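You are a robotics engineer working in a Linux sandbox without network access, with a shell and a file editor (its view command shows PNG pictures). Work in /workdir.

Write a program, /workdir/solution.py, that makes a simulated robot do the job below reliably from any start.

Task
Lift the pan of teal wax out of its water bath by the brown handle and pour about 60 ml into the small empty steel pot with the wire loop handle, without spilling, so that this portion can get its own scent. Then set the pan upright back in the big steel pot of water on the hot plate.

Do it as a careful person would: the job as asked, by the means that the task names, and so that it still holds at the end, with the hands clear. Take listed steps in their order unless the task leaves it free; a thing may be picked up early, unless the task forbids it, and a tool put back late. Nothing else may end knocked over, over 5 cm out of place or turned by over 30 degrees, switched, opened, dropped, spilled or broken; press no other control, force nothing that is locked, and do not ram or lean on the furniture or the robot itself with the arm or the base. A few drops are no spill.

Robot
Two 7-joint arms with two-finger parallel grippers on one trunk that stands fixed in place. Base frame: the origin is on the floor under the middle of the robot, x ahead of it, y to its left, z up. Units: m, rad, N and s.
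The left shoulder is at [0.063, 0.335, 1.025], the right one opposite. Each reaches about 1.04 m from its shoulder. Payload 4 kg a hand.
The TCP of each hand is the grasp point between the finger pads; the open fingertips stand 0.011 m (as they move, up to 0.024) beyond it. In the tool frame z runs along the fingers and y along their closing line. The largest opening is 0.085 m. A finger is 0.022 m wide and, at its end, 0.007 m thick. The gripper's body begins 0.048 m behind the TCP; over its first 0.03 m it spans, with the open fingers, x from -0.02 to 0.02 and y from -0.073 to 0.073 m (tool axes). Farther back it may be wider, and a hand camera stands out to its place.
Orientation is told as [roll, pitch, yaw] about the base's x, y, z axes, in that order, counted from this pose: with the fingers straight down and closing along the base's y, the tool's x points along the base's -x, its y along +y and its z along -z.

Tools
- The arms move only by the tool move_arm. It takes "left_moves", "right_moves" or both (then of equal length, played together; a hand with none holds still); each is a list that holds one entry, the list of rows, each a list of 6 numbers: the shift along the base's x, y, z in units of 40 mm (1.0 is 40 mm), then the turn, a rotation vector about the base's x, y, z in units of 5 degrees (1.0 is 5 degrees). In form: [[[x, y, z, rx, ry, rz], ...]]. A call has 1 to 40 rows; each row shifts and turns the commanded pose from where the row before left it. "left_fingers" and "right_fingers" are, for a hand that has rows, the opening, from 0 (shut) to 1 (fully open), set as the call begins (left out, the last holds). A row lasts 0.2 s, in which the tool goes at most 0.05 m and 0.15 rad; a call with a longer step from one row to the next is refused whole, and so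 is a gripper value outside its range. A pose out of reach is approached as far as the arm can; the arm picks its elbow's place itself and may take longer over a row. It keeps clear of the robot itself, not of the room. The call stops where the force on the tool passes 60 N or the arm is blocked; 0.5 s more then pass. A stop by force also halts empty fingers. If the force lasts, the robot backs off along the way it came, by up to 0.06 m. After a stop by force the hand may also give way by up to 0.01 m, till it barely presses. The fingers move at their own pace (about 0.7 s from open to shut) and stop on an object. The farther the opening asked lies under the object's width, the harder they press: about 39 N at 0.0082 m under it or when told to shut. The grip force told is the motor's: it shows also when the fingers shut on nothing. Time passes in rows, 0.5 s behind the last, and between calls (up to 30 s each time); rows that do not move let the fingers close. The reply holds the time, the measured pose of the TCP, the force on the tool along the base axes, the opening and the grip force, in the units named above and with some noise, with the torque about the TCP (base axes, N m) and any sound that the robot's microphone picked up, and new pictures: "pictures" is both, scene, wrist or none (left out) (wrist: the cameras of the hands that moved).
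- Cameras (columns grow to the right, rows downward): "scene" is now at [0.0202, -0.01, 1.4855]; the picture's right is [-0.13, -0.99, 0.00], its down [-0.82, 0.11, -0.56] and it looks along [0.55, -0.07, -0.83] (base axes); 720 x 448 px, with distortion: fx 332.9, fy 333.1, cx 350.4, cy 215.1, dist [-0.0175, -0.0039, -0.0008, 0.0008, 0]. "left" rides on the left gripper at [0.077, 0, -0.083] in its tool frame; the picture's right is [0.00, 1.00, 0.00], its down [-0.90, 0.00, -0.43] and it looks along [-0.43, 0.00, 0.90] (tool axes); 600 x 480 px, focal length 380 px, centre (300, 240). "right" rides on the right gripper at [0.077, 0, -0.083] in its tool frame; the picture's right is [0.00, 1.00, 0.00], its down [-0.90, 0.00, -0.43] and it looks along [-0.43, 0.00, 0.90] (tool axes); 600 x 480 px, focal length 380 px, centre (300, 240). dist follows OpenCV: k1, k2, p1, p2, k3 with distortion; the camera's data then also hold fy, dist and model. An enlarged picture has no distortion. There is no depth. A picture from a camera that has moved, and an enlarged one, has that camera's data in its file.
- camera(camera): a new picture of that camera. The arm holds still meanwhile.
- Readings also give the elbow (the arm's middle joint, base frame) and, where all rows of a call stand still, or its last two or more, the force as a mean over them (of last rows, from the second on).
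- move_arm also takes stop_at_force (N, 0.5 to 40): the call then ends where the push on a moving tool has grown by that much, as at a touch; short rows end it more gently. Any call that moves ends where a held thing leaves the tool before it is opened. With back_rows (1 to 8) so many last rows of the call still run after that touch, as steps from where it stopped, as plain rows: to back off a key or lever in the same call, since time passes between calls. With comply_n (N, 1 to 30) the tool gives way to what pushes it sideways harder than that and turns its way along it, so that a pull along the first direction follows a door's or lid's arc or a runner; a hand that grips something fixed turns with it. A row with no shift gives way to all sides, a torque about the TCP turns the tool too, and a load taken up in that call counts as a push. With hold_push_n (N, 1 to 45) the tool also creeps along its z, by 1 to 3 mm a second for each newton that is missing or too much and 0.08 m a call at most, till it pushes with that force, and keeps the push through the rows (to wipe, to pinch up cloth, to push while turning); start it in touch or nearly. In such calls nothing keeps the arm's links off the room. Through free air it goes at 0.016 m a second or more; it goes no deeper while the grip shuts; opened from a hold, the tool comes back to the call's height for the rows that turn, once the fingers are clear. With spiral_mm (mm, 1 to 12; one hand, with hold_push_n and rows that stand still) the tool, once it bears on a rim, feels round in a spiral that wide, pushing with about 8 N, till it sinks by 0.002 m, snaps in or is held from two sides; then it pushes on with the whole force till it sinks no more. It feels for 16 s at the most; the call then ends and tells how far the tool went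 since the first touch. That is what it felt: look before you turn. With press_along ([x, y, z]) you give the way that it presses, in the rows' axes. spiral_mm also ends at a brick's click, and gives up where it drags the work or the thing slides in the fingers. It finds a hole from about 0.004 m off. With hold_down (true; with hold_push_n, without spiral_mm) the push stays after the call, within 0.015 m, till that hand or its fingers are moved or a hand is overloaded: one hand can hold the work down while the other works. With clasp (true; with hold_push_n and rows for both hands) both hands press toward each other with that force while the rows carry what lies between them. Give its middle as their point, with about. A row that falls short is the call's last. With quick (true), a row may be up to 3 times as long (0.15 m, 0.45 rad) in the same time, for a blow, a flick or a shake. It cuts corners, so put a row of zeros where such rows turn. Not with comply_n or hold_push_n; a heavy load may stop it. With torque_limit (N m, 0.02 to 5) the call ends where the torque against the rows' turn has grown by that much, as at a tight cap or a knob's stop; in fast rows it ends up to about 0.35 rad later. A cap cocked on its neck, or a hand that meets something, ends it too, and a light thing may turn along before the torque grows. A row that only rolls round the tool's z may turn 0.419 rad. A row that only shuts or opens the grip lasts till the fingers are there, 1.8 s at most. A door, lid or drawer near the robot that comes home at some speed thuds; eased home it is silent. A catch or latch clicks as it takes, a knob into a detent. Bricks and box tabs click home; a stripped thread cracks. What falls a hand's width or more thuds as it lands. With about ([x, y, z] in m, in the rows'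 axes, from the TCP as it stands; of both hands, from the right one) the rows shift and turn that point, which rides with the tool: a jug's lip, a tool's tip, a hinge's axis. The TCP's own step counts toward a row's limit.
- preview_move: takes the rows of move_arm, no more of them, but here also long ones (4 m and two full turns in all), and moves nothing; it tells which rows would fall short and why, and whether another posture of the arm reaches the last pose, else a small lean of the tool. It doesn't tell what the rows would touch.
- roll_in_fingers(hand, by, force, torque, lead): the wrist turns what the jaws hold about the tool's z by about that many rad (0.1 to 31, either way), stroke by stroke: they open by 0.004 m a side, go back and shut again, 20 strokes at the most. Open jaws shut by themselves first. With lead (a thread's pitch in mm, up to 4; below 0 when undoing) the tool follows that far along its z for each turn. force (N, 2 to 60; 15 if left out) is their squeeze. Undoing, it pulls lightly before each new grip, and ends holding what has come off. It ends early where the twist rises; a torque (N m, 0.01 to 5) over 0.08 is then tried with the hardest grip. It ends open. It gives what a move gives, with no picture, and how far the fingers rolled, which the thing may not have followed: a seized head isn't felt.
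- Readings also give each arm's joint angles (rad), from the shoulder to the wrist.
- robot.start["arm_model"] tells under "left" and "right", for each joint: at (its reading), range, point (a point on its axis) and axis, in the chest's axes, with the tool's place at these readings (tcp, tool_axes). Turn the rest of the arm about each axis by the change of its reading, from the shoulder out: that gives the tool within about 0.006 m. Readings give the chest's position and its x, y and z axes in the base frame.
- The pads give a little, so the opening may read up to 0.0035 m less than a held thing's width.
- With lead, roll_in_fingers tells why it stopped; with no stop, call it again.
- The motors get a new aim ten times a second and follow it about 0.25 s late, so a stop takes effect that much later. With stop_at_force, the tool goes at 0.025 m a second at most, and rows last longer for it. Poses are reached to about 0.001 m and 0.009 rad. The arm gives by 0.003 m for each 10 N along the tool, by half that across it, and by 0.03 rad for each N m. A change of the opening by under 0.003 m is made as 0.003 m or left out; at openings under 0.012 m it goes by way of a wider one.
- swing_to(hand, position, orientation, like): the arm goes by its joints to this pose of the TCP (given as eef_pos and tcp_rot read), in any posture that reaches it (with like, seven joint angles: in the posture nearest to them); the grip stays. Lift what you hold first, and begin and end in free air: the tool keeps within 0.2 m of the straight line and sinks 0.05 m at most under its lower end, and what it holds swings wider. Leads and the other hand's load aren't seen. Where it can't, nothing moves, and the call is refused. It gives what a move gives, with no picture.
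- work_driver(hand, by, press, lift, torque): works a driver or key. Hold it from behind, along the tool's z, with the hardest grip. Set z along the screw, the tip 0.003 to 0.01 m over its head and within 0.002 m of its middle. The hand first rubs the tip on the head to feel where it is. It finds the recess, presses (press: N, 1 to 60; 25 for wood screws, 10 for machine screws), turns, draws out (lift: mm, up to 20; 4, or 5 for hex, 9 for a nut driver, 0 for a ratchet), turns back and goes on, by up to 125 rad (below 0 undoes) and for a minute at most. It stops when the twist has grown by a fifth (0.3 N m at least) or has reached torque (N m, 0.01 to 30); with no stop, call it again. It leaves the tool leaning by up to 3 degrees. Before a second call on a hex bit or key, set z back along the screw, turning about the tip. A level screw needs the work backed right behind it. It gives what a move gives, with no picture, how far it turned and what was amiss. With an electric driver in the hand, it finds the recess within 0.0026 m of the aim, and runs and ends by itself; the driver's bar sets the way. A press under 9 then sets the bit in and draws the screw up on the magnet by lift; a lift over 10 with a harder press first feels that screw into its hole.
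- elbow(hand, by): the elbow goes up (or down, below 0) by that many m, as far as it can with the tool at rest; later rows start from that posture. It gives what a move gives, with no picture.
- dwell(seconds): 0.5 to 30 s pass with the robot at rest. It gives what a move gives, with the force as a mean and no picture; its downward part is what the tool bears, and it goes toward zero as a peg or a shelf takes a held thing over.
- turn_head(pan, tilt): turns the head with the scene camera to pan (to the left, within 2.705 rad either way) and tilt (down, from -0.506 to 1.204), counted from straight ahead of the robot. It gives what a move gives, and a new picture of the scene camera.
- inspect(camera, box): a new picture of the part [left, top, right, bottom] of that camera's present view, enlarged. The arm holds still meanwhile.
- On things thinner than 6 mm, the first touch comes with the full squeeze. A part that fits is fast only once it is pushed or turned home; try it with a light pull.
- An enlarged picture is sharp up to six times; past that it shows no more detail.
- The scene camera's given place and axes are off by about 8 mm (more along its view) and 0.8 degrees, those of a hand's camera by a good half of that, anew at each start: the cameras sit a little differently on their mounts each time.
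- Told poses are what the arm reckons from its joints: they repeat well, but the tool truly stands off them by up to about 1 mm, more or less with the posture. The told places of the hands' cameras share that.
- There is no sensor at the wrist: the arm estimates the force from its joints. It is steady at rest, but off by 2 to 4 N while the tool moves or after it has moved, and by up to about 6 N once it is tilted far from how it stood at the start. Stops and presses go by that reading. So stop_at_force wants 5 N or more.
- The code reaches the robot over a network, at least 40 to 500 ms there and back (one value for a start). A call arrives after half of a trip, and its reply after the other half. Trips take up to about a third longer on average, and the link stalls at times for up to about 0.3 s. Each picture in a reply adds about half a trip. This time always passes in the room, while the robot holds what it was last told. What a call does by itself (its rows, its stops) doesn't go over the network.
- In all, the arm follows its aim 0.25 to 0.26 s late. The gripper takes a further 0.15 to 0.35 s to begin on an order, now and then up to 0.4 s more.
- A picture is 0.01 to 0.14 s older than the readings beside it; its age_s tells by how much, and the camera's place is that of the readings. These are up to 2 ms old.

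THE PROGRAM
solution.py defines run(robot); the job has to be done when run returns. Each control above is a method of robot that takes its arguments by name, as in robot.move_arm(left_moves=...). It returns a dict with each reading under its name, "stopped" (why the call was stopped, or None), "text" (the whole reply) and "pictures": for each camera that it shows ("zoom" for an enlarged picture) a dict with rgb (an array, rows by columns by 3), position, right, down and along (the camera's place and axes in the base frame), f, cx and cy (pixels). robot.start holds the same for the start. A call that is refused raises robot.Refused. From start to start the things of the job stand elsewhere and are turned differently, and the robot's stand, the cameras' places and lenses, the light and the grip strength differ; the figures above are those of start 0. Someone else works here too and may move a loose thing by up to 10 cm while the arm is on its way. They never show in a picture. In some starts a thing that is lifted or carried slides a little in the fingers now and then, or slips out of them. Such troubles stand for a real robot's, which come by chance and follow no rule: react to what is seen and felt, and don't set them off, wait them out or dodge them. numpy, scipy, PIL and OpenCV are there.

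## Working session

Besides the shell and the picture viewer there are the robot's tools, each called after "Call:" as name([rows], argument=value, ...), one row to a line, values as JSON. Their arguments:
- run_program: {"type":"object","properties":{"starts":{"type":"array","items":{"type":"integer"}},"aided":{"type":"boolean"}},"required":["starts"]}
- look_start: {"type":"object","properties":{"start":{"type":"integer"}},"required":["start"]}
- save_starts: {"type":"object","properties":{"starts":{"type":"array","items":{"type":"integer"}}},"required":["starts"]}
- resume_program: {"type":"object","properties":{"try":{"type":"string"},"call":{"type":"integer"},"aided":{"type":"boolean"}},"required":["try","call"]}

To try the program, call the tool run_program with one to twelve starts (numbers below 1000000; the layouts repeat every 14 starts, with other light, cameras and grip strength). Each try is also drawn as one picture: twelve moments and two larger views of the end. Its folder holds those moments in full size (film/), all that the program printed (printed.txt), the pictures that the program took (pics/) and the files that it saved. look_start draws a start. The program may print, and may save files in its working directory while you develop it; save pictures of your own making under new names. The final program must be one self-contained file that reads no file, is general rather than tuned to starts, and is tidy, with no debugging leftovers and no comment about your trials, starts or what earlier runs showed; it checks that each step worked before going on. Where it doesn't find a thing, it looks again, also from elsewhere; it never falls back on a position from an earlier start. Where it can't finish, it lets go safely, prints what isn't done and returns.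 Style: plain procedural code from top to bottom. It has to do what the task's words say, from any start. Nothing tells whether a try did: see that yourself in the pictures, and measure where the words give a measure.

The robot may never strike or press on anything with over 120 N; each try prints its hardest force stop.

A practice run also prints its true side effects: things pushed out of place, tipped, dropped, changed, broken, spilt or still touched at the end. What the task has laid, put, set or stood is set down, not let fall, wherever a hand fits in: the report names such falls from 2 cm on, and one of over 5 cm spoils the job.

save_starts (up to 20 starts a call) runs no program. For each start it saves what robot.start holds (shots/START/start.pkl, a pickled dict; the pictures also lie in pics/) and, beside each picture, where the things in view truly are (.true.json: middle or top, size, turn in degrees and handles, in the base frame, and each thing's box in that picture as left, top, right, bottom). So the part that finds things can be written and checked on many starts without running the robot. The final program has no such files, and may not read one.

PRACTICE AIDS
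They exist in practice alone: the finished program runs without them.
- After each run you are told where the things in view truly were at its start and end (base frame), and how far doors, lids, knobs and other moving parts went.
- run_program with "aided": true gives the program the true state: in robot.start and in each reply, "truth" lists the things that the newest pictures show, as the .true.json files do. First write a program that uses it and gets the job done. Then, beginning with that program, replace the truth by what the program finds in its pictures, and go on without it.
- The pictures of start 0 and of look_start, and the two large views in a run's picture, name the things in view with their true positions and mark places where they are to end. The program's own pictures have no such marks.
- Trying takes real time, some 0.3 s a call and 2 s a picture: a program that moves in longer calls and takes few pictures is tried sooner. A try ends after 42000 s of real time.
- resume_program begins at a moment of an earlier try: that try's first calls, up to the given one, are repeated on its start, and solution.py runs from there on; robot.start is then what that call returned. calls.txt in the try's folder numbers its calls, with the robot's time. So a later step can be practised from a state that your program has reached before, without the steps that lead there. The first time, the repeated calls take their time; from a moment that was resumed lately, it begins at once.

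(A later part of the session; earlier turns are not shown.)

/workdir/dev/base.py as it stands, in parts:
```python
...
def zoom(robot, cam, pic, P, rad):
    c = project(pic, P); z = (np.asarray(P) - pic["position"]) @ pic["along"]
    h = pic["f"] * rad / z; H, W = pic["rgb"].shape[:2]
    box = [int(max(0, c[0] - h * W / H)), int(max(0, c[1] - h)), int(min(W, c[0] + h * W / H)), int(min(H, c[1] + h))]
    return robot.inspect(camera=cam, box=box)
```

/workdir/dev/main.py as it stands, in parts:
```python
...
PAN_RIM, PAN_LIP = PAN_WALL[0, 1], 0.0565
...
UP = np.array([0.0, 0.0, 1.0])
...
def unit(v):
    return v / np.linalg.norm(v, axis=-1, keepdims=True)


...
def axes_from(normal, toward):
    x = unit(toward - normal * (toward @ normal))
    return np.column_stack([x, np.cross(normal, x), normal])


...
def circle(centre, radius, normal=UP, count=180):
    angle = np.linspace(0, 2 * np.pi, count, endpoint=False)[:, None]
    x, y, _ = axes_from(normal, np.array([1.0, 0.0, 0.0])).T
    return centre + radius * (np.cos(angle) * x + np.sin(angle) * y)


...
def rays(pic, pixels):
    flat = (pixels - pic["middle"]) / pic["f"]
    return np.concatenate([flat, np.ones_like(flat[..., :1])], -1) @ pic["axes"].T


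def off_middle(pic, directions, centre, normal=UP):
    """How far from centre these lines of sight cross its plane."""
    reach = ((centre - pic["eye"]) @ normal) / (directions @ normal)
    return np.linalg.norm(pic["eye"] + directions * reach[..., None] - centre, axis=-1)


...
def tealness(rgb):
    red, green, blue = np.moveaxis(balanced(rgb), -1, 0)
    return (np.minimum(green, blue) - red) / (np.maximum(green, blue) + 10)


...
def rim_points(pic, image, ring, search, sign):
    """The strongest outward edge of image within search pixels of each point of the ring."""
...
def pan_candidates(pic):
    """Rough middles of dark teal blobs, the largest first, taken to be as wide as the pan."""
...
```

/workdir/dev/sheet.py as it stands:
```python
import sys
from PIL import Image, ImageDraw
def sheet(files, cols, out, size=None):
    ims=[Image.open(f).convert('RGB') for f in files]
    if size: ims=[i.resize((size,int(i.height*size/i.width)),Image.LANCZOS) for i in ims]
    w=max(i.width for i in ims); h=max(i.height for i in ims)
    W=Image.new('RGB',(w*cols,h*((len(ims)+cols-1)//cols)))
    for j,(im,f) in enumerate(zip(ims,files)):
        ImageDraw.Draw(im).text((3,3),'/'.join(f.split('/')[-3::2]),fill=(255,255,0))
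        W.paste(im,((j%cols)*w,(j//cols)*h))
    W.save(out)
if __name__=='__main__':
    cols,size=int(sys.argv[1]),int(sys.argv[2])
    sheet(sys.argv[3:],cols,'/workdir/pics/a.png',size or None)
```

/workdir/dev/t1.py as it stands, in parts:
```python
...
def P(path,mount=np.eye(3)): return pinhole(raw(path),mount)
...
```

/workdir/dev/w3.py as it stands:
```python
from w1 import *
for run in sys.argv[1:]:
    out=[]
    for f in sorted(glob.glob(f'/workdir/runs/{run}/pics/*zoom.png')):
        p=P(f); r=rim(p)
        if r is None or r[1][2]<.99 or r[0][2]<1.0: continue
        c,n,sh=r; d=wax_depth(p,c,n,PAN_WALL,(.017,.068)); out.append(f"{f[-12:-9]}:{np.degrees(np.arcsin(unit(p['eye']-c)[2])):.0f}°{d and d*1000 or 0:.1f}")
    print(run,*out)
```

Call:
run_program(starts=[24,25,26,27,28,30,31,32,33,34])

```text
start 24: the program ran to its end; ended at 99 s after 62 calls; force stops 0; side effects: none; picture: runs/016_start24/film.png
truly, at the start (base frame, m): wax pan middle [0.395, 0.041, 0.998], turned 76.0 degrees; melting pot middle [0.802, 0.215, 0.909], turned -91.0 degrees; water bath top [0.381, -0.028, 0.953], turned -90.0 degrees; steel pot middle [0.381, -0.028, 0.987], turned -90.0 degrees; hot plate middle [0.381, -0.028, 0.915], turned -90.0 degrees; heat dial middle [0.291, -0.039, 0.912], turned to 0.0 degrees (shut 0.0, open 210.0); flower glass middle [0.372, 0.278, 0.913], turned -88.0 degrees; glue stick middle [0.519, -0.065, 0.927], turned -23.0 degrees; flower glass middle [0.429, 0.279, 0.913], turned -52.0 degrees; glue stick middle [0.519, -0.051, 0.924], turned -3.0 degrees; glue stick middle [0.519, -0.036, 0.924], turned -57.0 degrees; glue stick middle [0.519, -0.079, 0.923], turned -42.0 degrees; flower glass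 middle [0.371, 0.337, 0.913], turned -73.0 degrees; glue stick middle [0.533, -0.041, 0.927], turned -56.0 degrees; glue stick middle [0.533, -0.07, 0.925], turned -9.0 degrees; glue stick middle [0.533, -0.056, 0.925], turned -51.0 degrees
truly, at the end (base frame, m): wax pan middle [0.397, 0.036, 0.998], turned 76.0 degrees; melting pot middle [0.802, 0.215, 0.909], turned -91.0 degrees; water bath top [0.381, -0.028, 0.953], turned -90.0 degrees; flower glass middle [0.429, 0.279, 0.913], turned -52.0 degrees; flower glass middle [0.486, 0.28, 0.913], turned -87.0 degrees; flower glass middle [0.428, 0.337, 0.913], turned -46.0 degrees; flower glass middle [0.485, 0.338, 0.913], turned -78.0 degrees; flower glass middle [0.372, 0.278, 0.913], turned -88.0 degrees; flower glass middle [0.371, 0.337, 0.913], turned -73.0 degrees; flower glass middle [0.559, 0.272, 0.913], turned -90.0 degrees; flower glass middle [0.556, 0.33, 0.913], turned -89.0 degrees; front glass carton middle [0.422, 0.382, 0.912], turned -89.0 degrees; used wick tab middle [0.624, 0.387, 0.958], turned -90.0 degrees; flower glass middle [0.427, 0.395, 0.913], turned -79.0 degrees; flower glass middle [0.484, 0.396, 0.913], turned -87.0 degrees; used wick tab middle [0.62, 0.401, 0.958], turned -90.0 degrees
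truly, parts that move: heat dial turns from 0 (shut) to 210 (open) degrees: 0 at the start, 0 to 0 on the way, 0 at the end
Poured about 60 ml; the pan is back in its bath.

start 25: the program ran to its end; ended at 119 s after 63 calls; force stops 0; side effects: none; picture: runs/016_start25/film.png
truly, at the start (base frame, m): wax pan middle [0.345, -0.009, 0.998], turned 76.0 degrees; melting pot middle [0.837, 0.167, 0.909], turned -78.0 degrees; water bath top [0.331, -0.078, 0.953], turned -90.0 degrees; steel pot middle [0.331, -0.078, 0.987], turned -90.0 degrees; hot plate middle [0.331, -0.078, 0.915], turned -90.0 degrees; glue stick middle [0.469, -0.115, 0.927], turned -23.0 degrees; glue stick middle [0.469, -0.101, 0.924], turned -3.0 degrees; glue stick middle [0.469, -0.086, 0.924], turned -57.0 degrees; plastic stirrer middle [0.491, -0.021, 0.949], turned 13.0 degrees; glue stick middle [0.469, -0.129, 0.923], turned -42.0 degrees; glue stick middle [0.483, -0.091, 0.927], turned -56.0 degrees; glue stick middle [0.483, -0.12, 0.925], turned -9.0 degrees; glue stick middle [0.483, -0.106, 0.925], turned -51.0 degrees; glue stick middle [0.483, -0.134, 0.925], turned -17.0 degrees; glue stick middle [0.497, -0.115, 0.928], turned -83.0 degrees; glitter tube cap middle [0.534, -0.099, 0.951], turned -90.0 degrees
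truly, at the end (base frame, m): wax pan middle [0.347, -0.013, 0.998], turned 76.0 degrees; melting pot middle [0.837, 0.167, 0.909], turned -78.0 degrees; water bath top [0.331, -0.078, 0.953], turned -90.0 degrees; used wick tab middle [0.57, 0.351, 0.958], turned -90.0 degrees; chopstick middle [0.568, 0.408, 0.974], turned -28.0 degrees; used wick tab middle [0.572, 0.367, 0.958], turned -90.0 degrees; used wick tab middle [0.589, 0.358, 0.958], turned -90.0 degrees; kidney dish middle [0.534, 0.402, 0.965], turned -90.0 degrees; chopstick middle [0.579, 0.417, 0.975], turned -30.0 degrees; used wick tab middle [0.556, 0.401, 0.958], turned -90.0 degrees; flower glass middle [0.435, 0.288, 0.913], turned -78.0 degrees; flower glass middle [0.436, 0.23, 0.913], turned -87.0 degrees; used wick tab middle [0.547, 0.418, 0.958], turned -90.0 degrees; flower glass middle [0.506, 0.28, 0.913], turned -89.0 degrees; flower glass middle [0.378, 0.287, 0.913], turned -46.0 degrees; used wick tab middle [0.573, 0.407, 0.958], turned -90.0 degrees
truly, parts that move: heat dial turns from 0 (shut) to 210 (open) degrees: 0 at the start, 0 to 0 on the way, 0 at the end
Poured about 61 ml; the pan is back in its bath.

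start 26: the program ran to its end; ended at 77 s after 45 calls; force stops 0; side effects: none; picture: runs/016_start26/film.png
truly, at the start (base frame, m): wax pan middle [0.445, 0.041, 0.998], turned 76.0 degrees; melting pot middle [0.942, 0.323, 0.909], turned -12.0 degrees; steel pot middle [0.431, -0.028, 0.987], turned -90.0 degrees; heat dial middle [0.341, -0.039, 0.912], turned to 0.0 degrees (shut 0.0, open 210.0); hot plate middle [0.431, -0.028, 0.915], turned -90.0 degrees; glue stick middle [0.569, -0.065, 0.927], turned -23.0 degrees; glue stick middle [0.569, -0.079, 0.923], turned -42.0 degrees; flower glass middle [0.422, 0.278, 0.913], turned -88.0 degrees; glue stick middle [0.569, -0.051, 0.924], turned -3.0 degrees; glue stick middle [0.569, -0.036, 0.924], turned -57.0 degrees; flower glass middle [0.421, 0.337, 0.913], turned -73.0 degrees; glue stick middle [0.583, -0.084, 0.925], turned -17.0 degrees; glue stick middle [0.583, -0.07, 0.925], turned -9.0 degrees; glue stick middle [0.583, -0.056, 0.925], turned -51.0 degrees; glue stick middle [0.583, -0.041, 0.927], turned -56.0 degrees; glue stick middle [0.597, -0.079, 0.927], turned -69.0 degrees
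truly, at the end (base frame, m): wax pan middle [0.447, 0.036, 0.998], turned 76.0 degrees; melting pot middle [0.942, 0.323, 0.909], turned -12.0 degrees; flower glass middle [0.479, 0.279, 0.913], turned -52.0 degrees; flower glass middle [0.536, 0.28, 0.913], turned -87.0 degrees; flower glass middle [0.422, 0.278, 0.913], turned -88.0 degrees; stirring spoon middle [0.46, 0.22, 0.887], turned 2.0 degrees; paper towel middle [0.449, 0.148, 0.881], its own corners [[0.346, 0.242, 0.88], [0.345, 0.056, 0.88], [0.552, 0.055, 0.881], [0.553, 0.24, 0.881]], 100% lying open; plastic stirrer middle [0.591, 0.029, 0.949], turned 13.0 degrees; steel pot middle [0.431, -0.028, 0.987], turned -90.0 degrees; flower glass middle [0.609, 0.272, 0.913], turned -90.0 degrees; flower glass middle [0.478, 0.337, 0.913], turned -46.0 degrees; paper towel middle [0.591, 0.144, 0.88], its own corners [[0.49, 0.232, 0.88], [0.495, 0.051, 0.88], [0.693, 0.056, 0.88], [0.688, 0.237, 0.88]], 100% lying open; flower glass middle [0.535, 0.338, 0.913], turned -78.0 degrees; flower glass middle [0.421, 0.337, 0.913], turned -73.0 degrees; set wax cup middle [0.563, 0.023, 0.916], turned -38.0 degrees; set wax cup middle [0.635, 0.091, 0.916], turned 94.0 degrees
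truly, parts that move: heat dial turns from 0 (shut) to 210 (open) degrees: 0 at the start, 0 to 0 on the way, 0 at the end
Not done: the level of the wax in the pan is not to be seen. About 0 ml have been poured.
Traceback (most recent call last):
  File "solution.py", line 771, in run
    pour_portion(robot, job)
    ~~~~~~~~~~~~^^^^^^^^^^^^
  File "solution.py", line 710, in pour_portion
    fill = measure_fill(robot, job)
  File "solution.py", line 619, in measure_fill
    raise Trouble("the level of the wax in the pan is not to be seen")
<run_path>.Trouble: the level of the wax in the pan is not to be seen

start 27: the program ran to its end; ended at 121 s after 62 calls; force stops 0; side effects: none; picture: runs/016_start27/film.png
truly, at the start (base frame, m): wax pan middle [0.345, -0.059, 0.998], turned 76.0 degrees; melting pot middle [0.779, 0.148, 0.909], turned 178.0 degrees; water bath top [0.331, -0.128, 0.953], turned -90.0 degrees; flower glass middle [0.379, 0.179, 0.913], turned -52.0 degrees; flower glass middle [0.322, 0.178, 0.913], turned -88.0 degrees; steel pot middle [0.331, -0.128, 0.987], turned -90.0 degrees; flower glass middle [0.436, 0.18, 0.913], turned -87.0 degrees; stirring spoon middle [0.36, 0.12, 0.887], turned 2.0 degrees; flower glass middle [0.378, 0.237, 0.913], turned -46.0 degrees; paper towel middle [0.349, 0.048, 0.881], its own corners [[0.246, 0.142, 0.88], [0.245, -0.043, 0.88], [0.452, -0.045, 0.881], [0.453, 0.14, 0.881]], 100% lying open; flower glass middle [0.321, 0.237, 0.913], turned -73.0 degrees; flower glass middle [0.435, 0.238, 0.913], turned -78.0 degrees; flower glass middle [0.509, 0.172, 0.913], turned -90.0 degrees; plastic stirrer middle [0.491, -0.071, 0.949], turned 13.0 degrees; front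 glass carton middle [0.372, 0.282, 0.912], turned -89.0 degrees; paper towel middle [0.491, 0.044, 0.88], its own corners [[0.39, 0.132, 0.88], [0.395, -0.049, 0.88], [0.593, -0.044, 0.88], [0.588, 0.137, 0.88]], 100% lying open
truly, at the end (base frame, m): wax pan middle [0.347, -0.065, 0.998], turned 76.0 degrees; melting pot middle [0.779, 0.148, 0.909], turned 178.0 degrees; water bath top [0.331, -0.128, 0.953], turned -90.0 degrees; chopstick middle [0.568, 0.358, 0.974], turned -28.0 degrees; used wick tab middle [0.57, 0.301, 0.958], turned -90.0 degrees; kidney dish middle [0.534, 0.352, 0.965], turned -90.0 degrees; chopstick middle [0.579, 0.367, 0.975], turned -30.0 degrees; used wick tab middle [0.574, 0.287, 0.958], turned -90.0 degrees; used wick tab middle [0.563, 0.333, 0.958], turned -90.0 degrees; used wick tab middle [0.572, 0.317, 0.958], turned -90.0 degrees; used wick tab middle [0.556, 0.351, 0.958], turned -90.0 degrees; cut wick end middle [0.564, 0.342, 0.957], turned -5.0 degrees; used wick tab middle [0.547, 0.368, 0.958], turned -90.0 degrees; used wick tab middle [0.587, 0.285, 0.958], turned -90.0 degrees; used wick tab middle [0.589, 0.308, 0.958], turned -90.0 degrees; used wick tab middle [0.597, 0.294, 0.958], turned -90.0 degrees
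truly, parts that move: heat dial turns from 0 (shut) to 210 (open) degrees: 0 at the start, 0 to 0 on the way, 0 at the end
Poured about 61 ml; the pan is back in its bath.

start 28: the program ran to its end; ended at 101 s after 63 calls; force stops 0; side effects: none; picture: runs/016_start28/film.png
truly, at the start (base frame, m): wax pan middle [0.395, -0.009, 0.998], turned 76.0 degrees; melting pot middle [0.843, 0.287, 0.909], turned 30.0 degrees; water bath top [0.381, -0.078, 0.953], turned -90.0 degrees; steel pot middle [0.381, -0.078, 0.987], turned -90.0 degrees; hot plate middle [0.381, -0.078, 0.915], turned -90.0 degrees; heat dial middle [0.291, -0.089, 0.912], turned to 0.0 degrees (shut 0.0, open 210.0); glue stick middle [0.519, -0.115, 0.927], turned -23.0 degrees; glue stick middle [0.519, -0.086, 0.924], turned -57.0 degrees; glue stick middle [0.519, -0.101, 0.924], turned -3.0 degrees; plastic stirrer middle [0.541, -0.021, 0.949], turned 13.0 degrees; glue stick middle [0.519, -0.129, 0.923], turned -42.0 degrees; flower glass middle [0.372, 0.228, 0.913], turned -88.0 degrees; glue stick middle [0.533, -0.091, 0.927], turned -56.0 degrees; glue stick middle [0.533, -0.106, 0.925], turned -51.0 degrees; glue stick middle [0.533, -0.12, 0.925], turned -9.0 degrees; glue stick middle [0.533, -0.134, 0.925], turned -17.0 degrees
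truly, at the end (base frame, m): wax pan middle [0.397, -0.014, 0.998], turned 75.0 degrees; melting pot middle [0.843, 0.287, 0.909], turned 30.0 degrees; water bath top [0.381, -0.078, 0.953], turned -90.0 degrees; flower glass middle [0.428, 0.287, 0.913], turned -46.0 degrees; flower glass middle [0.485, 0.288, 0.913], turned -78.0 degrees; flower glass middle [0.429, 0.229, 0.913], turned -52.0 degrees; flower glass middle [0.486, 0.23, 0.913], turned -87.0 degrees; flower glass middle [0.427, 0.345, 0.913], turned -79.0 degrees; flower glass middle [0.371, 0.287, 0.913], turned -73.0 degrees; flower glass middle [0.484, 0.346, 0.913], turned -87.0 degrees; front glass carton middle [0.422, 0.332, 0.912], turned -89.0 degrees; flower glass middle [0.372, 0.228, 0.913], turned -88.0 degrees; chopstick middle [0.618, 0.408, 0.974], turned -28.0 degrees; used wick tab middle [0.637, 0.335, 0.958], turned -90.0 degrees; flower glass middle [0.556, 0.28, 0.913], turned -89.0 degrees; kidney dish middle [0.584, 0.402, 0.965], turned -90.0 degrees
truly, parts that move: heat dial turns from 0 (shut) to 210 (open) degrees: 0 at the start, 0 to 0 on the way, 0 at the end
Poured about 63 ml; the pan is back in its bath.

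start 30: the program ran to its end; ended at 110 s after 61 calls; force stops 0; side effects: none; picture: runs/016_start30/film.png
truly, at the start (base frame, m): wax pan middle [0.395, 0.041, 0.998], turned 76.0 degrees; melting pot middle [0.913, 0.264, 0.909], turned 98.0 degrees; water bath top [0.381, -0.028, 0.953], turned -90.0 degrees; steel pot middle [0.381, -0.028, 0.987], turned -90.0 degrees; flower glass middle [0.372, 0.278, 0.913], turned -88.0 degrees; flower glass middle [0.429, 0.279, 0.913], turned -52.0 degrees; flower glass middle [0.371, 0.337, 0.913], turned -73.0 degrees; flower glass middle [0.428, 0.337, 0.913], turned -46.0 degrees; glue stick middle [0.519, -0.079, 0.923], turned -42.0 degrees; glue stick middle [0.519, -0.065, 0.927], turned -23.0 degrees; flower glass middle [0.486, 0.28, 0.913], turned -87.0 degrees; glue stick middle [0.533, -0.084, 0.925], turned -17.0 degrees; stirring spoon middle [0.41, 0.22, 0.887], turned 2.0 degrees; glue stick middle [0.533, -0.07, 0.925], turned -9.0 degrees; glitter tube cap middle [0.586, -0.081, 0.951], turned -90.0 degrees; glue stick middle [0.547, -0.079, 0.927], turned -69.0 degrees
truly, at the end (base frame, m): wax pan middle [0.397, 0.035, 0.998], turned 76.0 degrees; melting pot middle [0.913, 0.264, 0.909], turned 98.0 degrees; water bath top [0.381, -0.028, 0.953], turned -90.0 degrees; flower glass middle [0.429, 0.279, 0.913], turned -52.0 degrees; flower glass middle [0.486, 0.28, 0.913], turned -87.0 degrees; flower glass middle [0.428, 0.337, 0.913], turned -46.0 degrees; flower glass middle [0.485, 0.338, 0.913], turned -78.0 degrees; flower glass middle [0.372, 0.278, 0.913], turned -88.0 degrees; flower glass middle [0.371, 0.337, 0.913], turned -73.0 degrees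; flower glass middle [0.559, 0.272, 0.913], turned -90.0 degrees; flower glass middle [0.556, 0.33, 0.913], turned -89.0 degrees; front glass carton middle [0.422, 0.382, 0.912], turned -89.0 degrees; used wick tab middle [0.624, 0.387, 0.958], turned -90.0 degrees; flower glass middle [0.427, 0.395, 0.913], turned -79.0 degrees; flower glass middle [0.484, 0.396, 0.913], turned -87.0 degrees; used wick tab middle [0.637, 0.385, 0.958], turned -90.0 degrees
truly, parts that move: heat dial turns from 0 (shut) to 210 (open) degrees: 0 at the start, 0 to 0 on the way, 0 at the end
Poured about 61 ml; the pan is back in its bath.

start 31: the program ran to its end; ended at 105 s after 63 calls; force stops 0; side effects: none; picture: runs/016_start31/film.png
truly, at the start (base frame, m): wax pan middle [0.345, 0.041, 0.998], turned 76.0 degrees; melting pot middle [0.893, 0.147, 0.909], turned -81.0 degrees; water bath top [0.331, -0.028, 0.953], turned -90.0 degrees; glitter tube cap middle [0.536, -0.081, 0.951], turned -90.0 degrees; steel pot middle [0.331, -0.028, 0.987], turned -90.0 degrees; glue stick middle [0.483, -0.084, 0.925], turned -17.0 degrees; glue stick middle [0.469, -0.079, 0.923], turned -42.0 degrees; glue stick middle [0.469, -0.065, 0.927], turned -23.0 degrees; glue stick middle [0.497, -0.079, 0.927], turned -69.0 degrees; glitter tube cap middle [0.54, -0.065, 0.951], turned -90.0 degrees; glue stick middle [0.483, -0.07, 0.925], turned -9.0 degrees; glue stick middle [0.511, -0.084, 0.926], turned -45.0 degrees; flower glass middle [0.436, 0.28, 0.913], turned -87.0 degrees; glitter tube cap middle [0.534, -0.049, 0.951], turned -90.0 degrees; glue stick middle [0.497, -0.065, 0.928], turned -83.0 degrees; flower glass middle [0.379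, 0.279, 0.913], turned -52.0 degrees
truly, at the end (base frame, m): wax pan middle [0.346, 0.032, 0.998], turned 77.0 degrees; melting pot middle [0.893, 0.147, 0.909], turned -81.0 degrees; water bath top [0.331, -0.028, 0.953], turned -90.0 degrees; flower glass middle [0.436, 0.28, 0.913], turned -87.0 degrees; used wick tab middle [0.574, 0.387, 0.958], turned -90.0 degrees; used wick tab middle [0.57, 0.401, 0.958], turned -90.0 degrees; flower glass middle [0.509, 0.272, 0.913], turned -90.0 degrees; flower glass middle [0.435, 0.338, 0.913], turned -78.0 degrees; flower glass middle [0.379, 0.279, 0.913], turned -52.0 degrees; flower glass middle [0.506, 0.33, 0.913], turned -89.0 degrees; cut wick end middle [0.584, 0.401, 0.956], turned -52.0 degrees; used wick tab middle [0.572, 0.417, 0.958], turned -90.0 degrees; flower glass middle [0.378, 0.337, 0.913], turned -46.0 degrees; used wick tab middle [0.589, 0.408, 0.958], turned -90.0 degrees; fragrance bottle cap middle [0.626, 0.157, 0.964], turned -80.0 degrees; used wick tab middle [0.563, 0.433, 0.958], turned -90.0 degrees
Poured about 61 ml; the pan is back in its bath.

start 32: the program ran to its end; ended at 118 s after 57 calls; force stops 0; side effects: none; picture: runs/016_start32/film.png
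truly, at the start (base frame, m): wax pan middle [0.395, -0.009, 0.998], turned 76.0 degrees; melting pot middle [0.947, 0.156, 0.909], turned 6.0 degrees; water bath top [0.381, -0.078, 0.953], turned -90.0 degrees; steel pot middle [0.381, -0.078, 0.987], turned -90.0 degrees; glue stick middle [0.519, -0.115, 0.927], turned -23.0 degrees; glue stick middle [0.519, -0.129, 0.923], turned -42.0 degrees; glue stick middle [0.519, -0.101, 0.924], turned -3.0 degrees; glue stick middle [0.533, -0.134, 0.925], turned -17.0 degrees; glue stick middle [0.533, -0.12, 0.925], turned -9.0 degrees; glue stick middle [0.519, -0.086, 0.924], turned -57.0 degrees; glue stick middle [0.533, -0.106, 0.925], turned -51.0 degrees; glue stick middle [0.533, -0.091, 0.927], turned -56.0 degrees; glitter tube cap middle [0.586, -0.131, 0.951], turned -90.0 degrees; hot plate middle [0.381, -0.078, 0.915], turned -90.0 degrees; glue stick middle [0.547, -0.129, 0.927], turned -69.0 degrees; glue stick middle [0.547, -0.115, 0.928], turned -83.0 degrees
truly, at the end (base frame, m): wax pan middle [0.396, -0.014, 0.998], turned 76.0 degrees; melting pot middle [0.947, 0.156, 0.909], turned 6.0 degrees; water bath top [0.381, -0.078, 0.953], turned -90.0 degrees; flower glass middle [0.429, 0.229, 0.913], turned -52.0 degrees; flower glass middle [0.486, 0.23, 0.913], turned -87.0 degrees; flower glass middle [0.372, 0.228, 0.913], turned -88.0 degrees; stirring spoon middle [0.41, 0.17, 0.887], turned 2.0 degrees; paper towel middle [0.399, 0.098, 0.881], its own corners [[0.296, 0.192, 0.88], [0.295, 0.007, 0.88], [0.502, 0.005, 0.881], [0.503, 0.19, 0.881]], 100% lying open; plastic stirrer middle [0.541, -0.021, 0.949], turned 13.0 degrees; flower glass middle [0.559, 0.222, 0.913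], turned -90.0 degrees; flower glass middle [0.428, 0.287, 0.913], turned -46.0 degrees; steel pot middle [0.381, -0.078, 0.987], turned -90.0 degrees; flower glass middle [0.485, 0.288, 0.913], turned -78.0 degrees; flower glass middle [0.371, 0.287, 0.913], turned -73.0 degrees; paper towel middle [0.541, 0.094, 0.88], its own corners [[0.44, 0.182, 0.88], [0.445, 0.001, 0.88], [0.643, 0.006, 0.88], [0.638, 0.187, 0.88]], 100% lying open; set wax cup middle [0.513, -0.027, 0.916], turned -38.0 degrees
truly, parts that move: heat dial turns from 0 (shut) to 210 (open) degrees: 0 at the start, 0 to 0 on the way, 0 at the end
Not done: the pan has lost 14 ml, but the pot shows 64 ml. About 14 ml have been poured.
Traceback (most recent call last):
  File "solution.py", line 771, in run
    pour_portion(robot, job)
    ~~~~~~~~~~~~^^^^^^^^^^^^
  File "solution.py", line 717, in pour_portion
    raise Trouble(f"the pan has lost {job['poured']:.0f} ml, but the pot shows {shown:.0f} ml")
<run_path>.Trouble: the pan has lost 14 ml, but the pot shows 64 ml

start 33: the program ran to its end; ended at 121 s after 62 calls; force stops 0; side effects: none; picture: runs/016_start33/film.png
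truly, at the start (base frame, m): wax pan middle [0.445, -0.059, 0.998], turned 76.0 degrees; melting pot middle [0.885, 0.246, 0.909], turned -65.0 degrees; steel pot middle [0.431, -0.128, 0.987], turned -90.0 degrees; heat dial middle [0.341, -0.139, 0.912], turned to 0.0 degrees (shut 0.0, open 210.0); hot plate middle [0.431, -0.128, 0.915], turned -90.0 degrees; flower glass middle [0.422, 0.178, 0.913], turned -88.0 degrees; glue stick middle [0.569, -0.136, 0.924], turned -57.0 degrees; plastic stirrer middle [0.591, -0.071, 0.949], turned 13.0 degrees; glue stick middle [0.569, -0.165, 0.927], turned -23.0 degrees; glue stick middle [0.569, -0.151, 0.924], turned -3.0 degrees; flower glass middle [0.421, 0.237, 0.913], turned -73.0 degrees; flower glass middle [0.479, 0.179, 0.913], turned -52.0 degrees; set wax cup middle [0.563, -0.077, 0.916], turned -38.0 degrees; glue stick middle [0.583, -0.141, 0.927], turned -56.0 degrees; stirring spoon middle [0.46, 0.12, 0.887], turned 2.0 degrees; glue stick middle [0.583, -0.156, 0.925], turned -51.0 degrees
truly, at the end (base frame, m): wax pan middle [0.448, -0.064, 0.998], turned 75.0 degrees; melting pot middle [0.885, 0.246, 0.909], turned -65.0 degrees; water bath top [0.431, -0.128, 0.953], turned -90.0 degrees; flower glass middle [0.477, 0.295, 0.913], turned -79.0 degrees; flower glass middle [0.42, 0.295, 0.913], turned -77.0 degrees; flower glass middle [0.478, 0.237, 0.913], turned -46.0 degrees; flower glass middle [0.421, 0.237, 0.913], turned -73.0 degrees; front glass carton middle [0.472, 0.282, 0.912], turned -89.0 degrees; flower glass middle [0.476, 0.354, 0.913], turned -45.0 degrees; flower glass middle [0.419, 0.353, 0.913], turned -54.0 degrees; flower glass middle [0.534, 0.296, 0.913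], turned -87.0 degrees; flower glass middle [0.535, 0.238, 0.913], turned -78.0 degrees; flower glass middle [0.479, 0.179, 0.913], turned -52.0 degrees; flower glass middle [0.422, 0.178, 0.913], turned -88.0 degrees; flower glass middle [0.533, 0.355, 0.913], turned -68.0 degrees; flower glass middle [0.536, 0.18, 0.913], turned -87.0 degrees
truly, parts that move: heat dial turns from 0 (shut) to 210 (open) degrees: 0 at the start, 0 to 0 on the way, 0 at the end; lamp key slides from 0 (shut) to 2 (open) mm: -0 at the start, -0 to -0 on the way, -0 at the end
Poured about 60 ml; the pan is back in its bath.

start 34: the program ran to its end; ended at 104 s after 62 calls; force stops 0; side effects: none; picture: runs/016_start34/film.png
truly, at the start (base frame, m): wax pan middle [0.395, -0.059, 0.998], turned 76.0 degrees; melting pot middle [0.888, 0.082, 0.909], turned -131.0 degrees; water bath top [0.381, -0.128, 0.953], turned -90.0 degrees; flower glass middle [0.372, 0.178, 0.913], turned -88.0 degrees; steel pot middle [0.381, -0.128, 0.987], turned -90.0 degrees; flower glass middle [0.429, 0.179, 0.913], turned -52.0 degrees; stirring spoon middle [0.41, 0.12, 0.887], turned 2.0 degrees; flower glass middle [0.371, 0.237, 0.913], turned -73.0 degrees; paper towel middle [0.399, 0.048, 0.881], its own corners [[0.296, 0.142, 0.88], [0.295, -0.043, 0.88], [0.502, -0.045, 0.881], [0.503, 0.14, 0.881]], 100% lying open; flower glass middle [0.486, 0.18, 0.913], turned -87.0 degrees; flower glass middle [0.428, 0.237, 0.913], turned -46.0 degrees; flower glass middle [0.485, 0.238, 0.913], turned -78.0 degrees; front glass carton middle [0.422, 0.282, 0.912], turned -89.0 degrees; flower glass middle [0.37, 0.295, 0.913], turned -77.0 degrees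; heat dial middle [0.291, -0.139, 0.912], turned to 0.0 degrees (shut 0.0, open 210.0); hot plate middle [0.381, -0.128, 0.915], turned -90.0 degrees
truly, at the end (base frame, m): wax pan middle [0.397, -0.065, 0.998], turned 77.0 degrees; melting pot middle [0.888, 0.082, 0.909], turned -131.0 degrees; water bath top [0.381, -0.128, 0.953], turned -90.0 degrees; chopstick middle [0.618, 0.358, 0.974], turned -28.0 degrees; kidney dish middle [0.584, 0.352, 0.965], turned -90.0 degrees; flower glass middle [0.427, 0.295, 0.913], turned -79.0 degrees; flower glass middle [0.428, 0.237, 0.913], turned -46.0 degrees; used wick tab middle [0.62, 0.301, 0.958], turned -90.0 degrees; flower glass middle [0.484, 0.296, 0.913], turned -87.0 degrees; flower glass middle [0.485, 0.238, 0.913], turned -78.0 degrees; chopstick middle [0.629, 0.367, 0.975], turned -30.0 degrees; front glass carton middle [0.422, 0.282, 0.912], turned -89.0 degrees; flower glass middle [0.37, 0.295, 0.913], turned -77.0 degrees; flower glass middle [0.371, 0.237, 0.913], turned -73.0 degrees; flower glass middle [0.426, 0.354, 0.913], turned -45.0 degrees; cut wick end middle [0.615, 0.366, 0.957], turned 78.0 degrees
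truly, parts that move: heat dial turns from 0 (shut) to 210 (open) degrees: 0 at the start, 0 to 0 on the way, 0 at the end
Poured about 64 ml; the pan is back in its bath.
```

```bash
cd /workdir && for d in runs/016_*; do echo "== $d: $(grep -E 'standing' $d/dbg.txt | sed -n '2p' | cut -c12-) | $(grep -E 'shut' $d/dbg.txt) $(grep lifted $d/dbg.txt)"; grep -E '^ +depth' $d/dbg.txt | awk '{printf "%.4f ", $2}'; grep -E 'tilts|RESULT|LOOSE|stopped' $d/dbg.txt | cut -c1-70 | tr '\n' ' '; echo; done; cat runs/016_start26/dbg.txt | sed -n '9,24p'; cat runs/016_start32/dbg.txt | sed -n '9,26p'
```

```text
== runs/016_start24:  [ 0.389  -0.0137  1.03  ] [-3.e-04 -1.e-03  1.e+00] 0.99 76.1 0.03759999999999988 |    shut 0.0132 43.0       lifted depth 0.037799999999999875
0.0376 0.0376 0.0452 0.0452    tilts [28.34 45.26] fill 284.2 amount 60.0    RESULT lost 59.6 shown 58.2    stopped stopped in row 3 (left hand): the force on the tool changed 
== runs/016_start25:  [ 0.3319 -0.064   1.0334] [-6.e-04  2.e-04  1.e+00] 0.98 76.1 0.027599999999999937 |    shut 0.0133 42.4       lifted depth 0.028199999999999933
0.0278 0.0279 0.0351 0.0352    tilts [20.1  37.32] fill 364.9 amount 60.0    RESULT lost 60.9 shown 59.7    stopped stopped in row 3 (left hand): the force on the tool changed 
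== runs/016_start26:  [ 0.4386 -0.0115  1.0292] [ 2.e-04 -7.e-04  1.e+00] 0.99 76.3 0.03059999999999992 |    shut 0.0136 42.5       lifted depth 0.03179999999999991
0.0249 0.0304 0.0249 0.0304 0.0249 
== runs/016_start27:  [ 0.3292 -0.1121  1.0408] [-4.e-04 -1.e-04  1.e+00] 0.99 75.9 0.037299999999999875 |    shut 0.0133 22.1       lifted depth 0.037299999999999875
0.0371 0.0371 0.0449 0.0449    tilts [27.95 44.83] fill 288.2 amount 60.0    RESULT lost 61.4 shown 58.7 
== runs/016_start28:  [ 0.3839 -0.0547  1.038 ] [-2.e-04 -4.e-04  1.e+00] 0.98 76.2 0.031199999999999915 |    shut 0.0132 30.5       lifted depth 0.030899999999999917
0.0310 0.0254 0.0310 0.0310 0.0386 0.0387    tilts [22.89 39.84] fill 338.3 amount 60.0    RESULT lost 62.6 shown 60.7 
== runs/016_start30:  [ 0.3756 -0.0103  1.025 ] [-1.e-04 -1.e-04  1.e+00] 0.99 76.6 0.035699999999999885 |    shut 0.0137 29.8       lifted depth 0.036399999999999884
0.0357 0.0357 0.0434 0.0434    LOOSE 35.3 0.0132 30.4    LOOSE 37.9 0.0132 30.1    LOOSE 49.8 0.0132 29.8    LOOSE 55.8 0.0132 29.8    tilts [26.83 43.64] fill 299.5 amount 60.0    LOOSE 57.7 0.0132 29.8    LOOSE 64.8 0.0132 29.7    LOOSE 68.1 0.0132 29.7    LOOSE 69.7 0.0132 30.1    RESULT lost 61.1 shown 60.7    LOOSE 74.6 0.0132 30.0    LOOSE 85.7 0.0132 30.1    LOOSE 87.7 0.0132 30.1    LOOSE 92.1 0.0132 29.7    LOOSE 93.9 0.0132 29.4 
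== runs/016_start31:  [ 0.3389 -0.0054  1.0221] [-8.e-04  4.e-04  1.e+00] 0.98 75.9 0.03709999999999988 |    shut 0.0144 41.6       lifted depth 0.03739999999999988
0.0371 0.0371 0.0449 0.0449    LOOSE 33.5 0.0131 41.8    LOOSE 35.9 0.0131 41.9    LOOSE 47.6 0.0131 42.6    LOOSE 53.2 0.0131 42.2    tilts [27.95 44.83] fill 288.2 amount 60.0    LOOSE 54.8 0.0131 42.3    LOOSE 61.8 0.0131 42.0    LOOSE 64.8 0.0131 42.2    LOOSE 67.4 0.0131 41.3    RESULT lost 61.4 shown 60.7    LOOSE 71.6 0.0131 41.6    LOOSE 82.9 0.0131 41.5    LOOSE 84.5 0.0131 42.0    LOOSE 88.7 0.0131 41.8    LOOSE 90.3 0.0131 41.8 
== runs/016_start32:  [ 0.3821 -0.0574  1.026 ] [0.e+00 1.e-04 1.e+00] 0.99 76.2 0.03929999999999986 |    shut 0.0141 24.9       lifted depth 0.03929999999999986
0.0392 0.0392 0.0410 0.0409    LOOSE 37.5 0.0131 25.2    LOOSE 40.6 0.0131 25.2    LOOSE 54.1 0.0131 25.0    LOOSE 61.0 0.0131 25.0    tilts [29.57 46.66] fill 271.4 amount 60.0    LOOSE 63.8 0.0131 24.2    LOOSE 71.0 0.0131 24.6    LOOSE 75.4 0.0131 25.0    LOOSE 78.8 0.0131 24.6    RESULT lost 13.8 shown 64.1    LOOSE 85.0 0.0131 25.3    LOOSE 97.2 0.0131 25.0    LOOSE 101.5 0.0131 24.1    LOOSE 106.4 0.0131 24.8    LOOSE 108.5 0.0131 25.0 
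== runs/016_start33:  [ 0.4294 -0.1104  1.0283] [4.e-04 0.e+00 1.e+00] 0.99 76.6 0.032799999999999906 |    shut 0.0137 25.7       lifted depth 0.032499999999999904
0.0325 0.0325 0.0398 0.0399    LOOSE 37.6 0.0132 25.9    LOOSE 40.6 0.0132 25.7    LOOSE 53.7 0.0132 26.2    LOOSE 60.3 0.0132 25.4    tilts [24.18 41.03] fill 325.8 amount 60.0    LOOSE 62.9 0.0132 25.2    LOOSE 70.1 0.0132 25.7    LOOSE 73.7 0.0132 25.9    LOOSE 75.6 0.0132 25.7    RESULT lost 59.6 shown 57.2    LOOSE 81.7 0.0132 26.0    LOOSE 93.9 0.0132 25.6    LOOSE 96.5 0.0132 25.4    LOOSE 101.2 0.0132 25.5    LOOSE 103.4 0.0132 25.3 
== runs/016_start34:  [ 0.3794 -0.1109  1.0339] [-7.e-04 -2.e-04  1.e+00] 0.99 76.1 0.03679999999999988 |    shut 0.0132 23.7       lifted depth 0.03649999999999988
0.0365 0.0366 0.0446 0.0446    tilts [27.51 44.36] fill 292.6 amount 60.0    RESULT lost 63.5 shown 62.1 
   grip 34.9 [-0.2 -0.1 -0. ] [-0.  -0.  -0.1] 1.0 [-1.000e-01 -7.400e+00  1.194e+02]
      lifted depth 0.03179999999999991
   ring [0.906  0.332  0.9302] 0.7 True
   grip 48.2 [ 1.8 -0.3  0.7] [-0.1 -0.1  0.5] 0.99 [  0.9  -6.7 120.9]
      depth 0.024899999999999953 el 30
   grip 48.2 [0. 0. 0.] [0. 0. 0.] 0.99 [  0.9  -6.7 120.9]
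      depth 0.03039999999999992 el 30
   grip 48.2 [-0.  0.  0.] [ 0. -0.  0.] 0.99 [  0.9  -6.7 120.9]
      depth 0.024899999999999953 el 30
   grip 48.2 [ 0. -0.  0.] [-0.  0. -0.] 0.99 [  0.9  -6.7 120.9]
      depth 0.03039999999999992 el 30
   grip 48.2 [-0.  0.  0.] [-0. -0.  0.] 0.99 [  0.9  -6.6 120.9]
      depth 0.024899999999999953 el 30
   bath [ 0.4376 -0.0285  1.0212] 0.72
   grip 61.8 [-5.7  7.1 -0.7] [ 0.2 -0.2 -3.6] 1.0 [ -6.3  -7.3 115.4]
   bath [ 0.4381 -0.028   1.0212] 0.67
   LOOSE 40.6 0.0131 25.2
   grip 40.6 [-1.9 -1.1 -0.6] [ 0.3 -0.2 -0.7] 0.99 [ -2.2 -11.2 120.2]
   grip 40.6 [-0.  -0.1 -0.1] [-0.  0.  0.] 0.99 [ -2.2 -11.3 120.3]
      lifted depth 0.03929999999999986
   ring [0.904 0.154 0.927] 0.68 True
   LOOSE 54.1 0.0131 25.0
   grip 56.4 [5.4 2.2 0.6] [-0.2 -0.   2.6] 0.98 [  3.3 -10.8 122.1]
      depth 0.03919999999999987 el 30
   grip 56.4 [ 0.   0.1 -0.1] [ 0. -0.  0.] 0.98 [  3.4 -10.8 122.1]
      depth 0.03919999999999987 el 30
   LOOSE 61.0 0.0131 25.0
   grip 61.0 [ 0.8 -2.5 -2.8] [-0.3  0.2 -0.4] 1.0 [  2.3 -12.  125.6]
   ring [0.905 0.154 0.927] 0.65 True
   tilts [29.57 46.66] fill 271.4 amount 60.0
   LOOSE 63.8 0.0131 24.2
   LOOSE 71.0 0.0131 24.6
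   grip 71.0 [  1.5   9.5 -11.3] [2.3 3.  4.3] 0.62 [  7.6 -25.8 125.4]
   LOOSE 75.4 0.0131 25.0
```

```bash
cd /workdir && grep -v LOOSE runs/016_start32/dbg.txt | sed -n '19,40p'; ls runs/016_start32/pics | grep zoom.png | tr '\n' ' '; cd dev; python3 w3.py 016_start32; Z=($(ls ../runs/016_start32/pics/*zoom.png)); python3 sheet.py 3 500 ${Z[@]:8:6}
```

```text
   grip 71.0 [  1.5   9.5 -11.3] [2.3 3.  4.3] 0.62 [  7.6 -25.8 125.4]
   ring [0.904 0.156 0.927] 0.77 True
   grip 81.2 [ 11.9  36.9 -14.8] [-5.8 -1.9 18.1] 0.65 [ 38.2 -40.5 101.5]
      depth 0.040999999999999856 el 28
   grip 81.2 [-0.4 -0.6  0.4] [-0.1  0.1 -0.4] 0.64 [ 37.5 -40.1 101.8]
      depth 0.04089999999999985 el 28
   pot [0.903 0.152 0.93 ] 0.88 0.03319999999999991
   RESULT lost 13.8 shown 64.1
   bath [ 0.3811 -0.0744  1.018 ] 0.7
   grip 97.2 [-47.3   8.2  26.1] [  0.1  -4.6 -23.4] 0.62 [ -3.5 -10.2 122.1]
   bath [ 0.3816 -0.0749  1.018 ] 0.68
   grip 101.5 [ 1.7 -6.1 -1. ] [ 0.2 -0.1  1.4] 1.0 [ -0.5 -10.8 127.7]
   grip 106.4 [ 0.2  0.2 -0.6] [0.2 0.1 0.1] 0.99 [ -0.3 -11.4 127.5]
   down [ 0.1  0.3 -0.5] [-0.6, -1.7, 1.5]
008_zoom.png 011_zoom.png 019_zoom.png 021_zoom.png 024_zoom.png 025_zoom.png 032_zoom.png 033_zoom.png 036_zoom.png 037_zoom.png 041_zoom.png 048_zoom.png 049_zoom.png 051_zoom.png 052_zoom.png 059_zoom.png 062_zoom.png 065_zoom.png 016_start32 008:67°39.7 011:67°39.7 019:67°39.8 021:67°38.8 024:55°38.9 025:55°39.7 032:30°39.6 033:30°39.5 048:29°41.5 049:28°48.0 059:50°49.7 062:58°49.6 065:64°48.4
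```

View /workdir/pics/a.png

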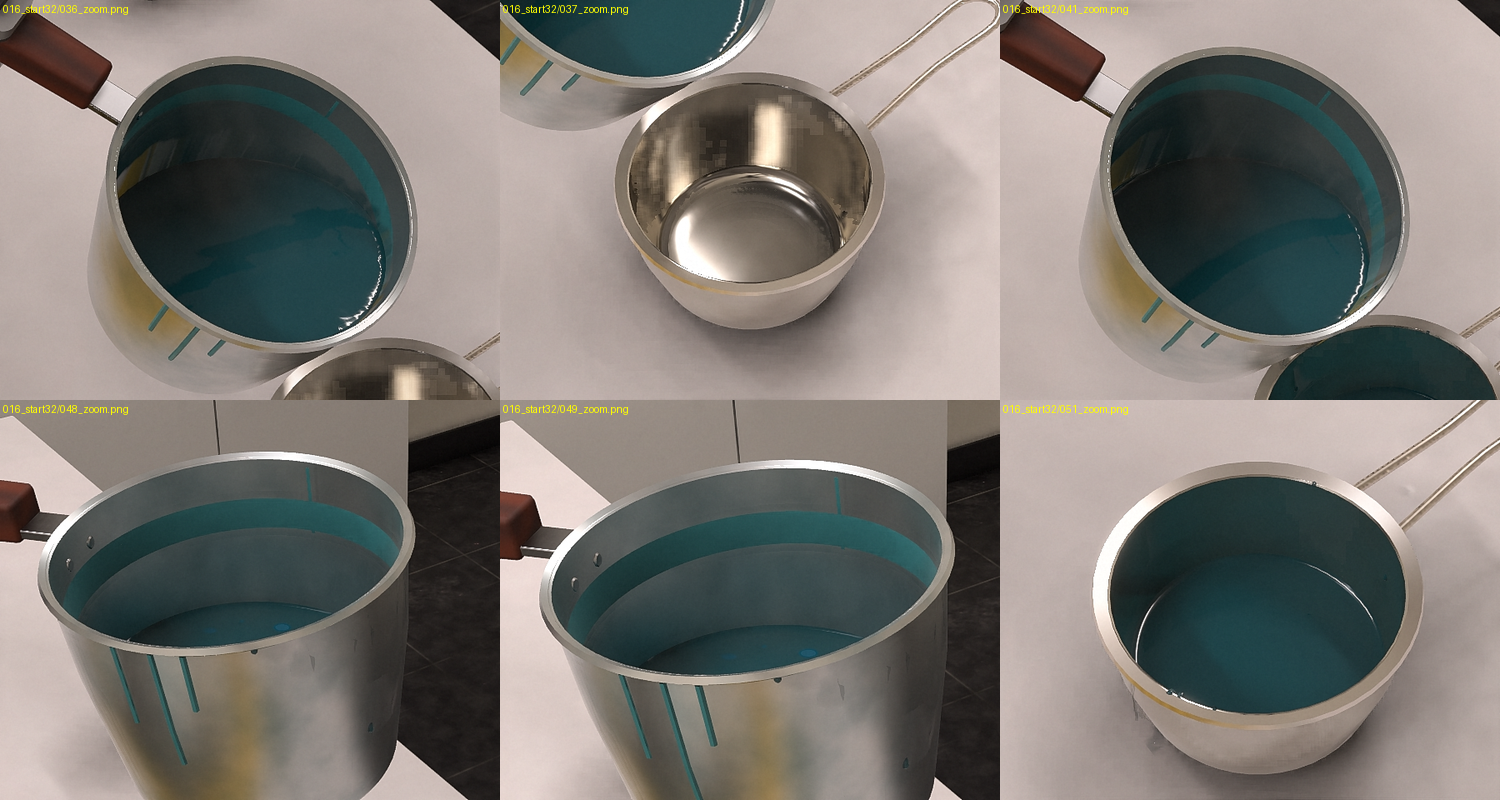

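```bash
cd /workdir/dev && cat > r1.py <<'EOF'
from t1 import *
import os
def fit(pic, centre, normal, radius, stages, may_tilt):
    per_metre = pic["f"] / np.linalg.norm(centre - pic["eye"])
    x, y, _ = axes_from(normal, np.array([1.0, 0.0, 0.0])).T
    first, state, share = normal, np.r_[centre, 0, 0], 0.0
    for image, width in stages:
        ring = circle(centre, radius, normal)
        directions = rays(pic, rim_points(pic, image, ring, max(2.0, width * per_metre), 1))
        if len(directions) < 30: return centre, normal, 0.0
        def misfit(s):
            tilted = unit(first + s[3] * x + s[4] * y)
            return np.r_[off_middle(pic, directions, s[:3], tilted) - radius, s[3:] * (1e-4 if may_tilt else 10)]
        f = least_squares(misfit, state, loss="cauchy", f_scale=max(width / 8, 0.00015), x_scale=0.01)
        state = f.x
        centre, normal = state[:3], unit(first + state[3] * x + state[4] * y)
        share = np.sum(np.abs(f.fun[:-2]) < max(0.0005, 1 / per_metre)) / len(ring)
    return centre, normal, share
def images(p):
    return -np.clip(tealness(p["rgb"]), 0, 0.22), np.log(p["rgb"][..., 0] + 60), np.log(p["rgb"][..., 1] + 60)
def strategies(p):
    t,r,g=images(p); e=((r,.0012),(r,.0008))
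    return {'teal':((t,.015),(t,.005))+e,'g15':((g,.015),(g,.005))+e,'g4':((g,.004),(g,.002))+e,'g15b':((g,.015),(g,.008),(g,.004),(g,.002))+e}
if __name__=='__main__':
    rng=np.random.default_rng(int(sys.argv[1])); res={}; n=0
    files=sorted(glob.glob('/workdir/runs/01[56]_*/pics/*zoom.png'))[int(sys.argv[1])::2]
    for f in files:
        p=P(f); S=strategies(p); best=(None,None,0)
        for g in pan_candidates(p)[:1]:
            for n0 in (UP,unit(np.array([0,-.45,.89]))):
                for k in ('teal','g15b'):
                    if best[2]>.95: break
                    r=fit(p,g,n0,PAN_RIM,S[k],True)
                    if r[2]>best[2]: best=r
        if best[2]<.9 or best[0][2]<1.0: continue
        n+=1
        for mag in (.003,.012):
            c0=best[0]+mag*unit(rng.normal(size=3)); n0=unit(best[1]+mag*8*unit(rng.normal(size=3)))
            for k in S:
                c,nn,sh=fit(p,c0,n0,PAN_RIM,S[k],True); ok=np.linalg.norm(c-best[0])<.001 and np.linalg.norm(nn-best[1])<.005
                res.setdefault((mag,k),[]).append((ok,sh))
    for k,v in res.items():
        v=np.array(v); bad=v[v[:,0]==0,1]; print(k,n,'ok',v[:,0].mean().round(3),'min ok share',v[v[:,0]==1,1].min().round(2),'bad shares',np.sort(bad)[-4:].round(2))
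EOF
export OMP_NUM_THREADS=1; time (python3 r1.py 0 > /tmp/a & python3 r1.py 1 > /tmp/b; wait); cat /tmp/a /tmp/b
```

```text
(0.003, 'teal') 104 ok 0.981 min ok share 0.96 bad shares [0.61 0.69]
(0.003, 'g15') 104 ok 0.962 min ok share 0.96 bad shares [0.57 0.58 0.64 0.72]
(0.003, 'g4') 104 ok 1.0 min ok share 0.96 bad shares []
(0.003, 'g15b') 104 ok 0.99 min ok share 0.96 bad shares [0.67]
(0.012, 'teal') 104 ok 0.952 min ok share 0.96 bad shares [0.61 0.62 0.66 0.69]
(0.012, 'g15') 104 ok 0.971 min ok share 0.96 bad shares [0.6  0.61 0.68]
(0.012, 'g4') 104 ok 0.048 min ok share 0.99 bad shares [0.69 0.73 0.74 0.74]
(0.012, 'g15b') 104 ok 1.0 min ok share 0.96 bad shares []
(0.003, 'teal') 102 ok 0.99 min ok share 0.91 bad shares [0.64]
(0.003, 'g15') 102 ok 0.961 min ok share 0.92 bad shares [0.63 0.64 0.66 0.67]
(0.003, 'g4') 102 ok 1.0 min ok share 0.91 bad shares []
(0.003, 'g15b') 102 ok 0.98 min ok share 0.91 bad shares [0.64 0.68]
(0.012, 'teal') 102 ok 0.961 min ok share 0.91 bad shares [0.62 0.63 0.63 0.66]
(0.012, 'g15') 102 ok 0.951 min ok share 0.91 bad shares [0.66 0.67 0.68 0.99]
(0.012, 'g4') 102 ok 0.049 min ok share 0.99 bad shares [0.66 0.67 0.68 0.71]
(0.012, 'g15b') 102 ok 0.98 min ok share 0.91 bad shares [0.65 0.99]
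real	0m38.053s
user	1m13.744s
sys	0m1.075s
```

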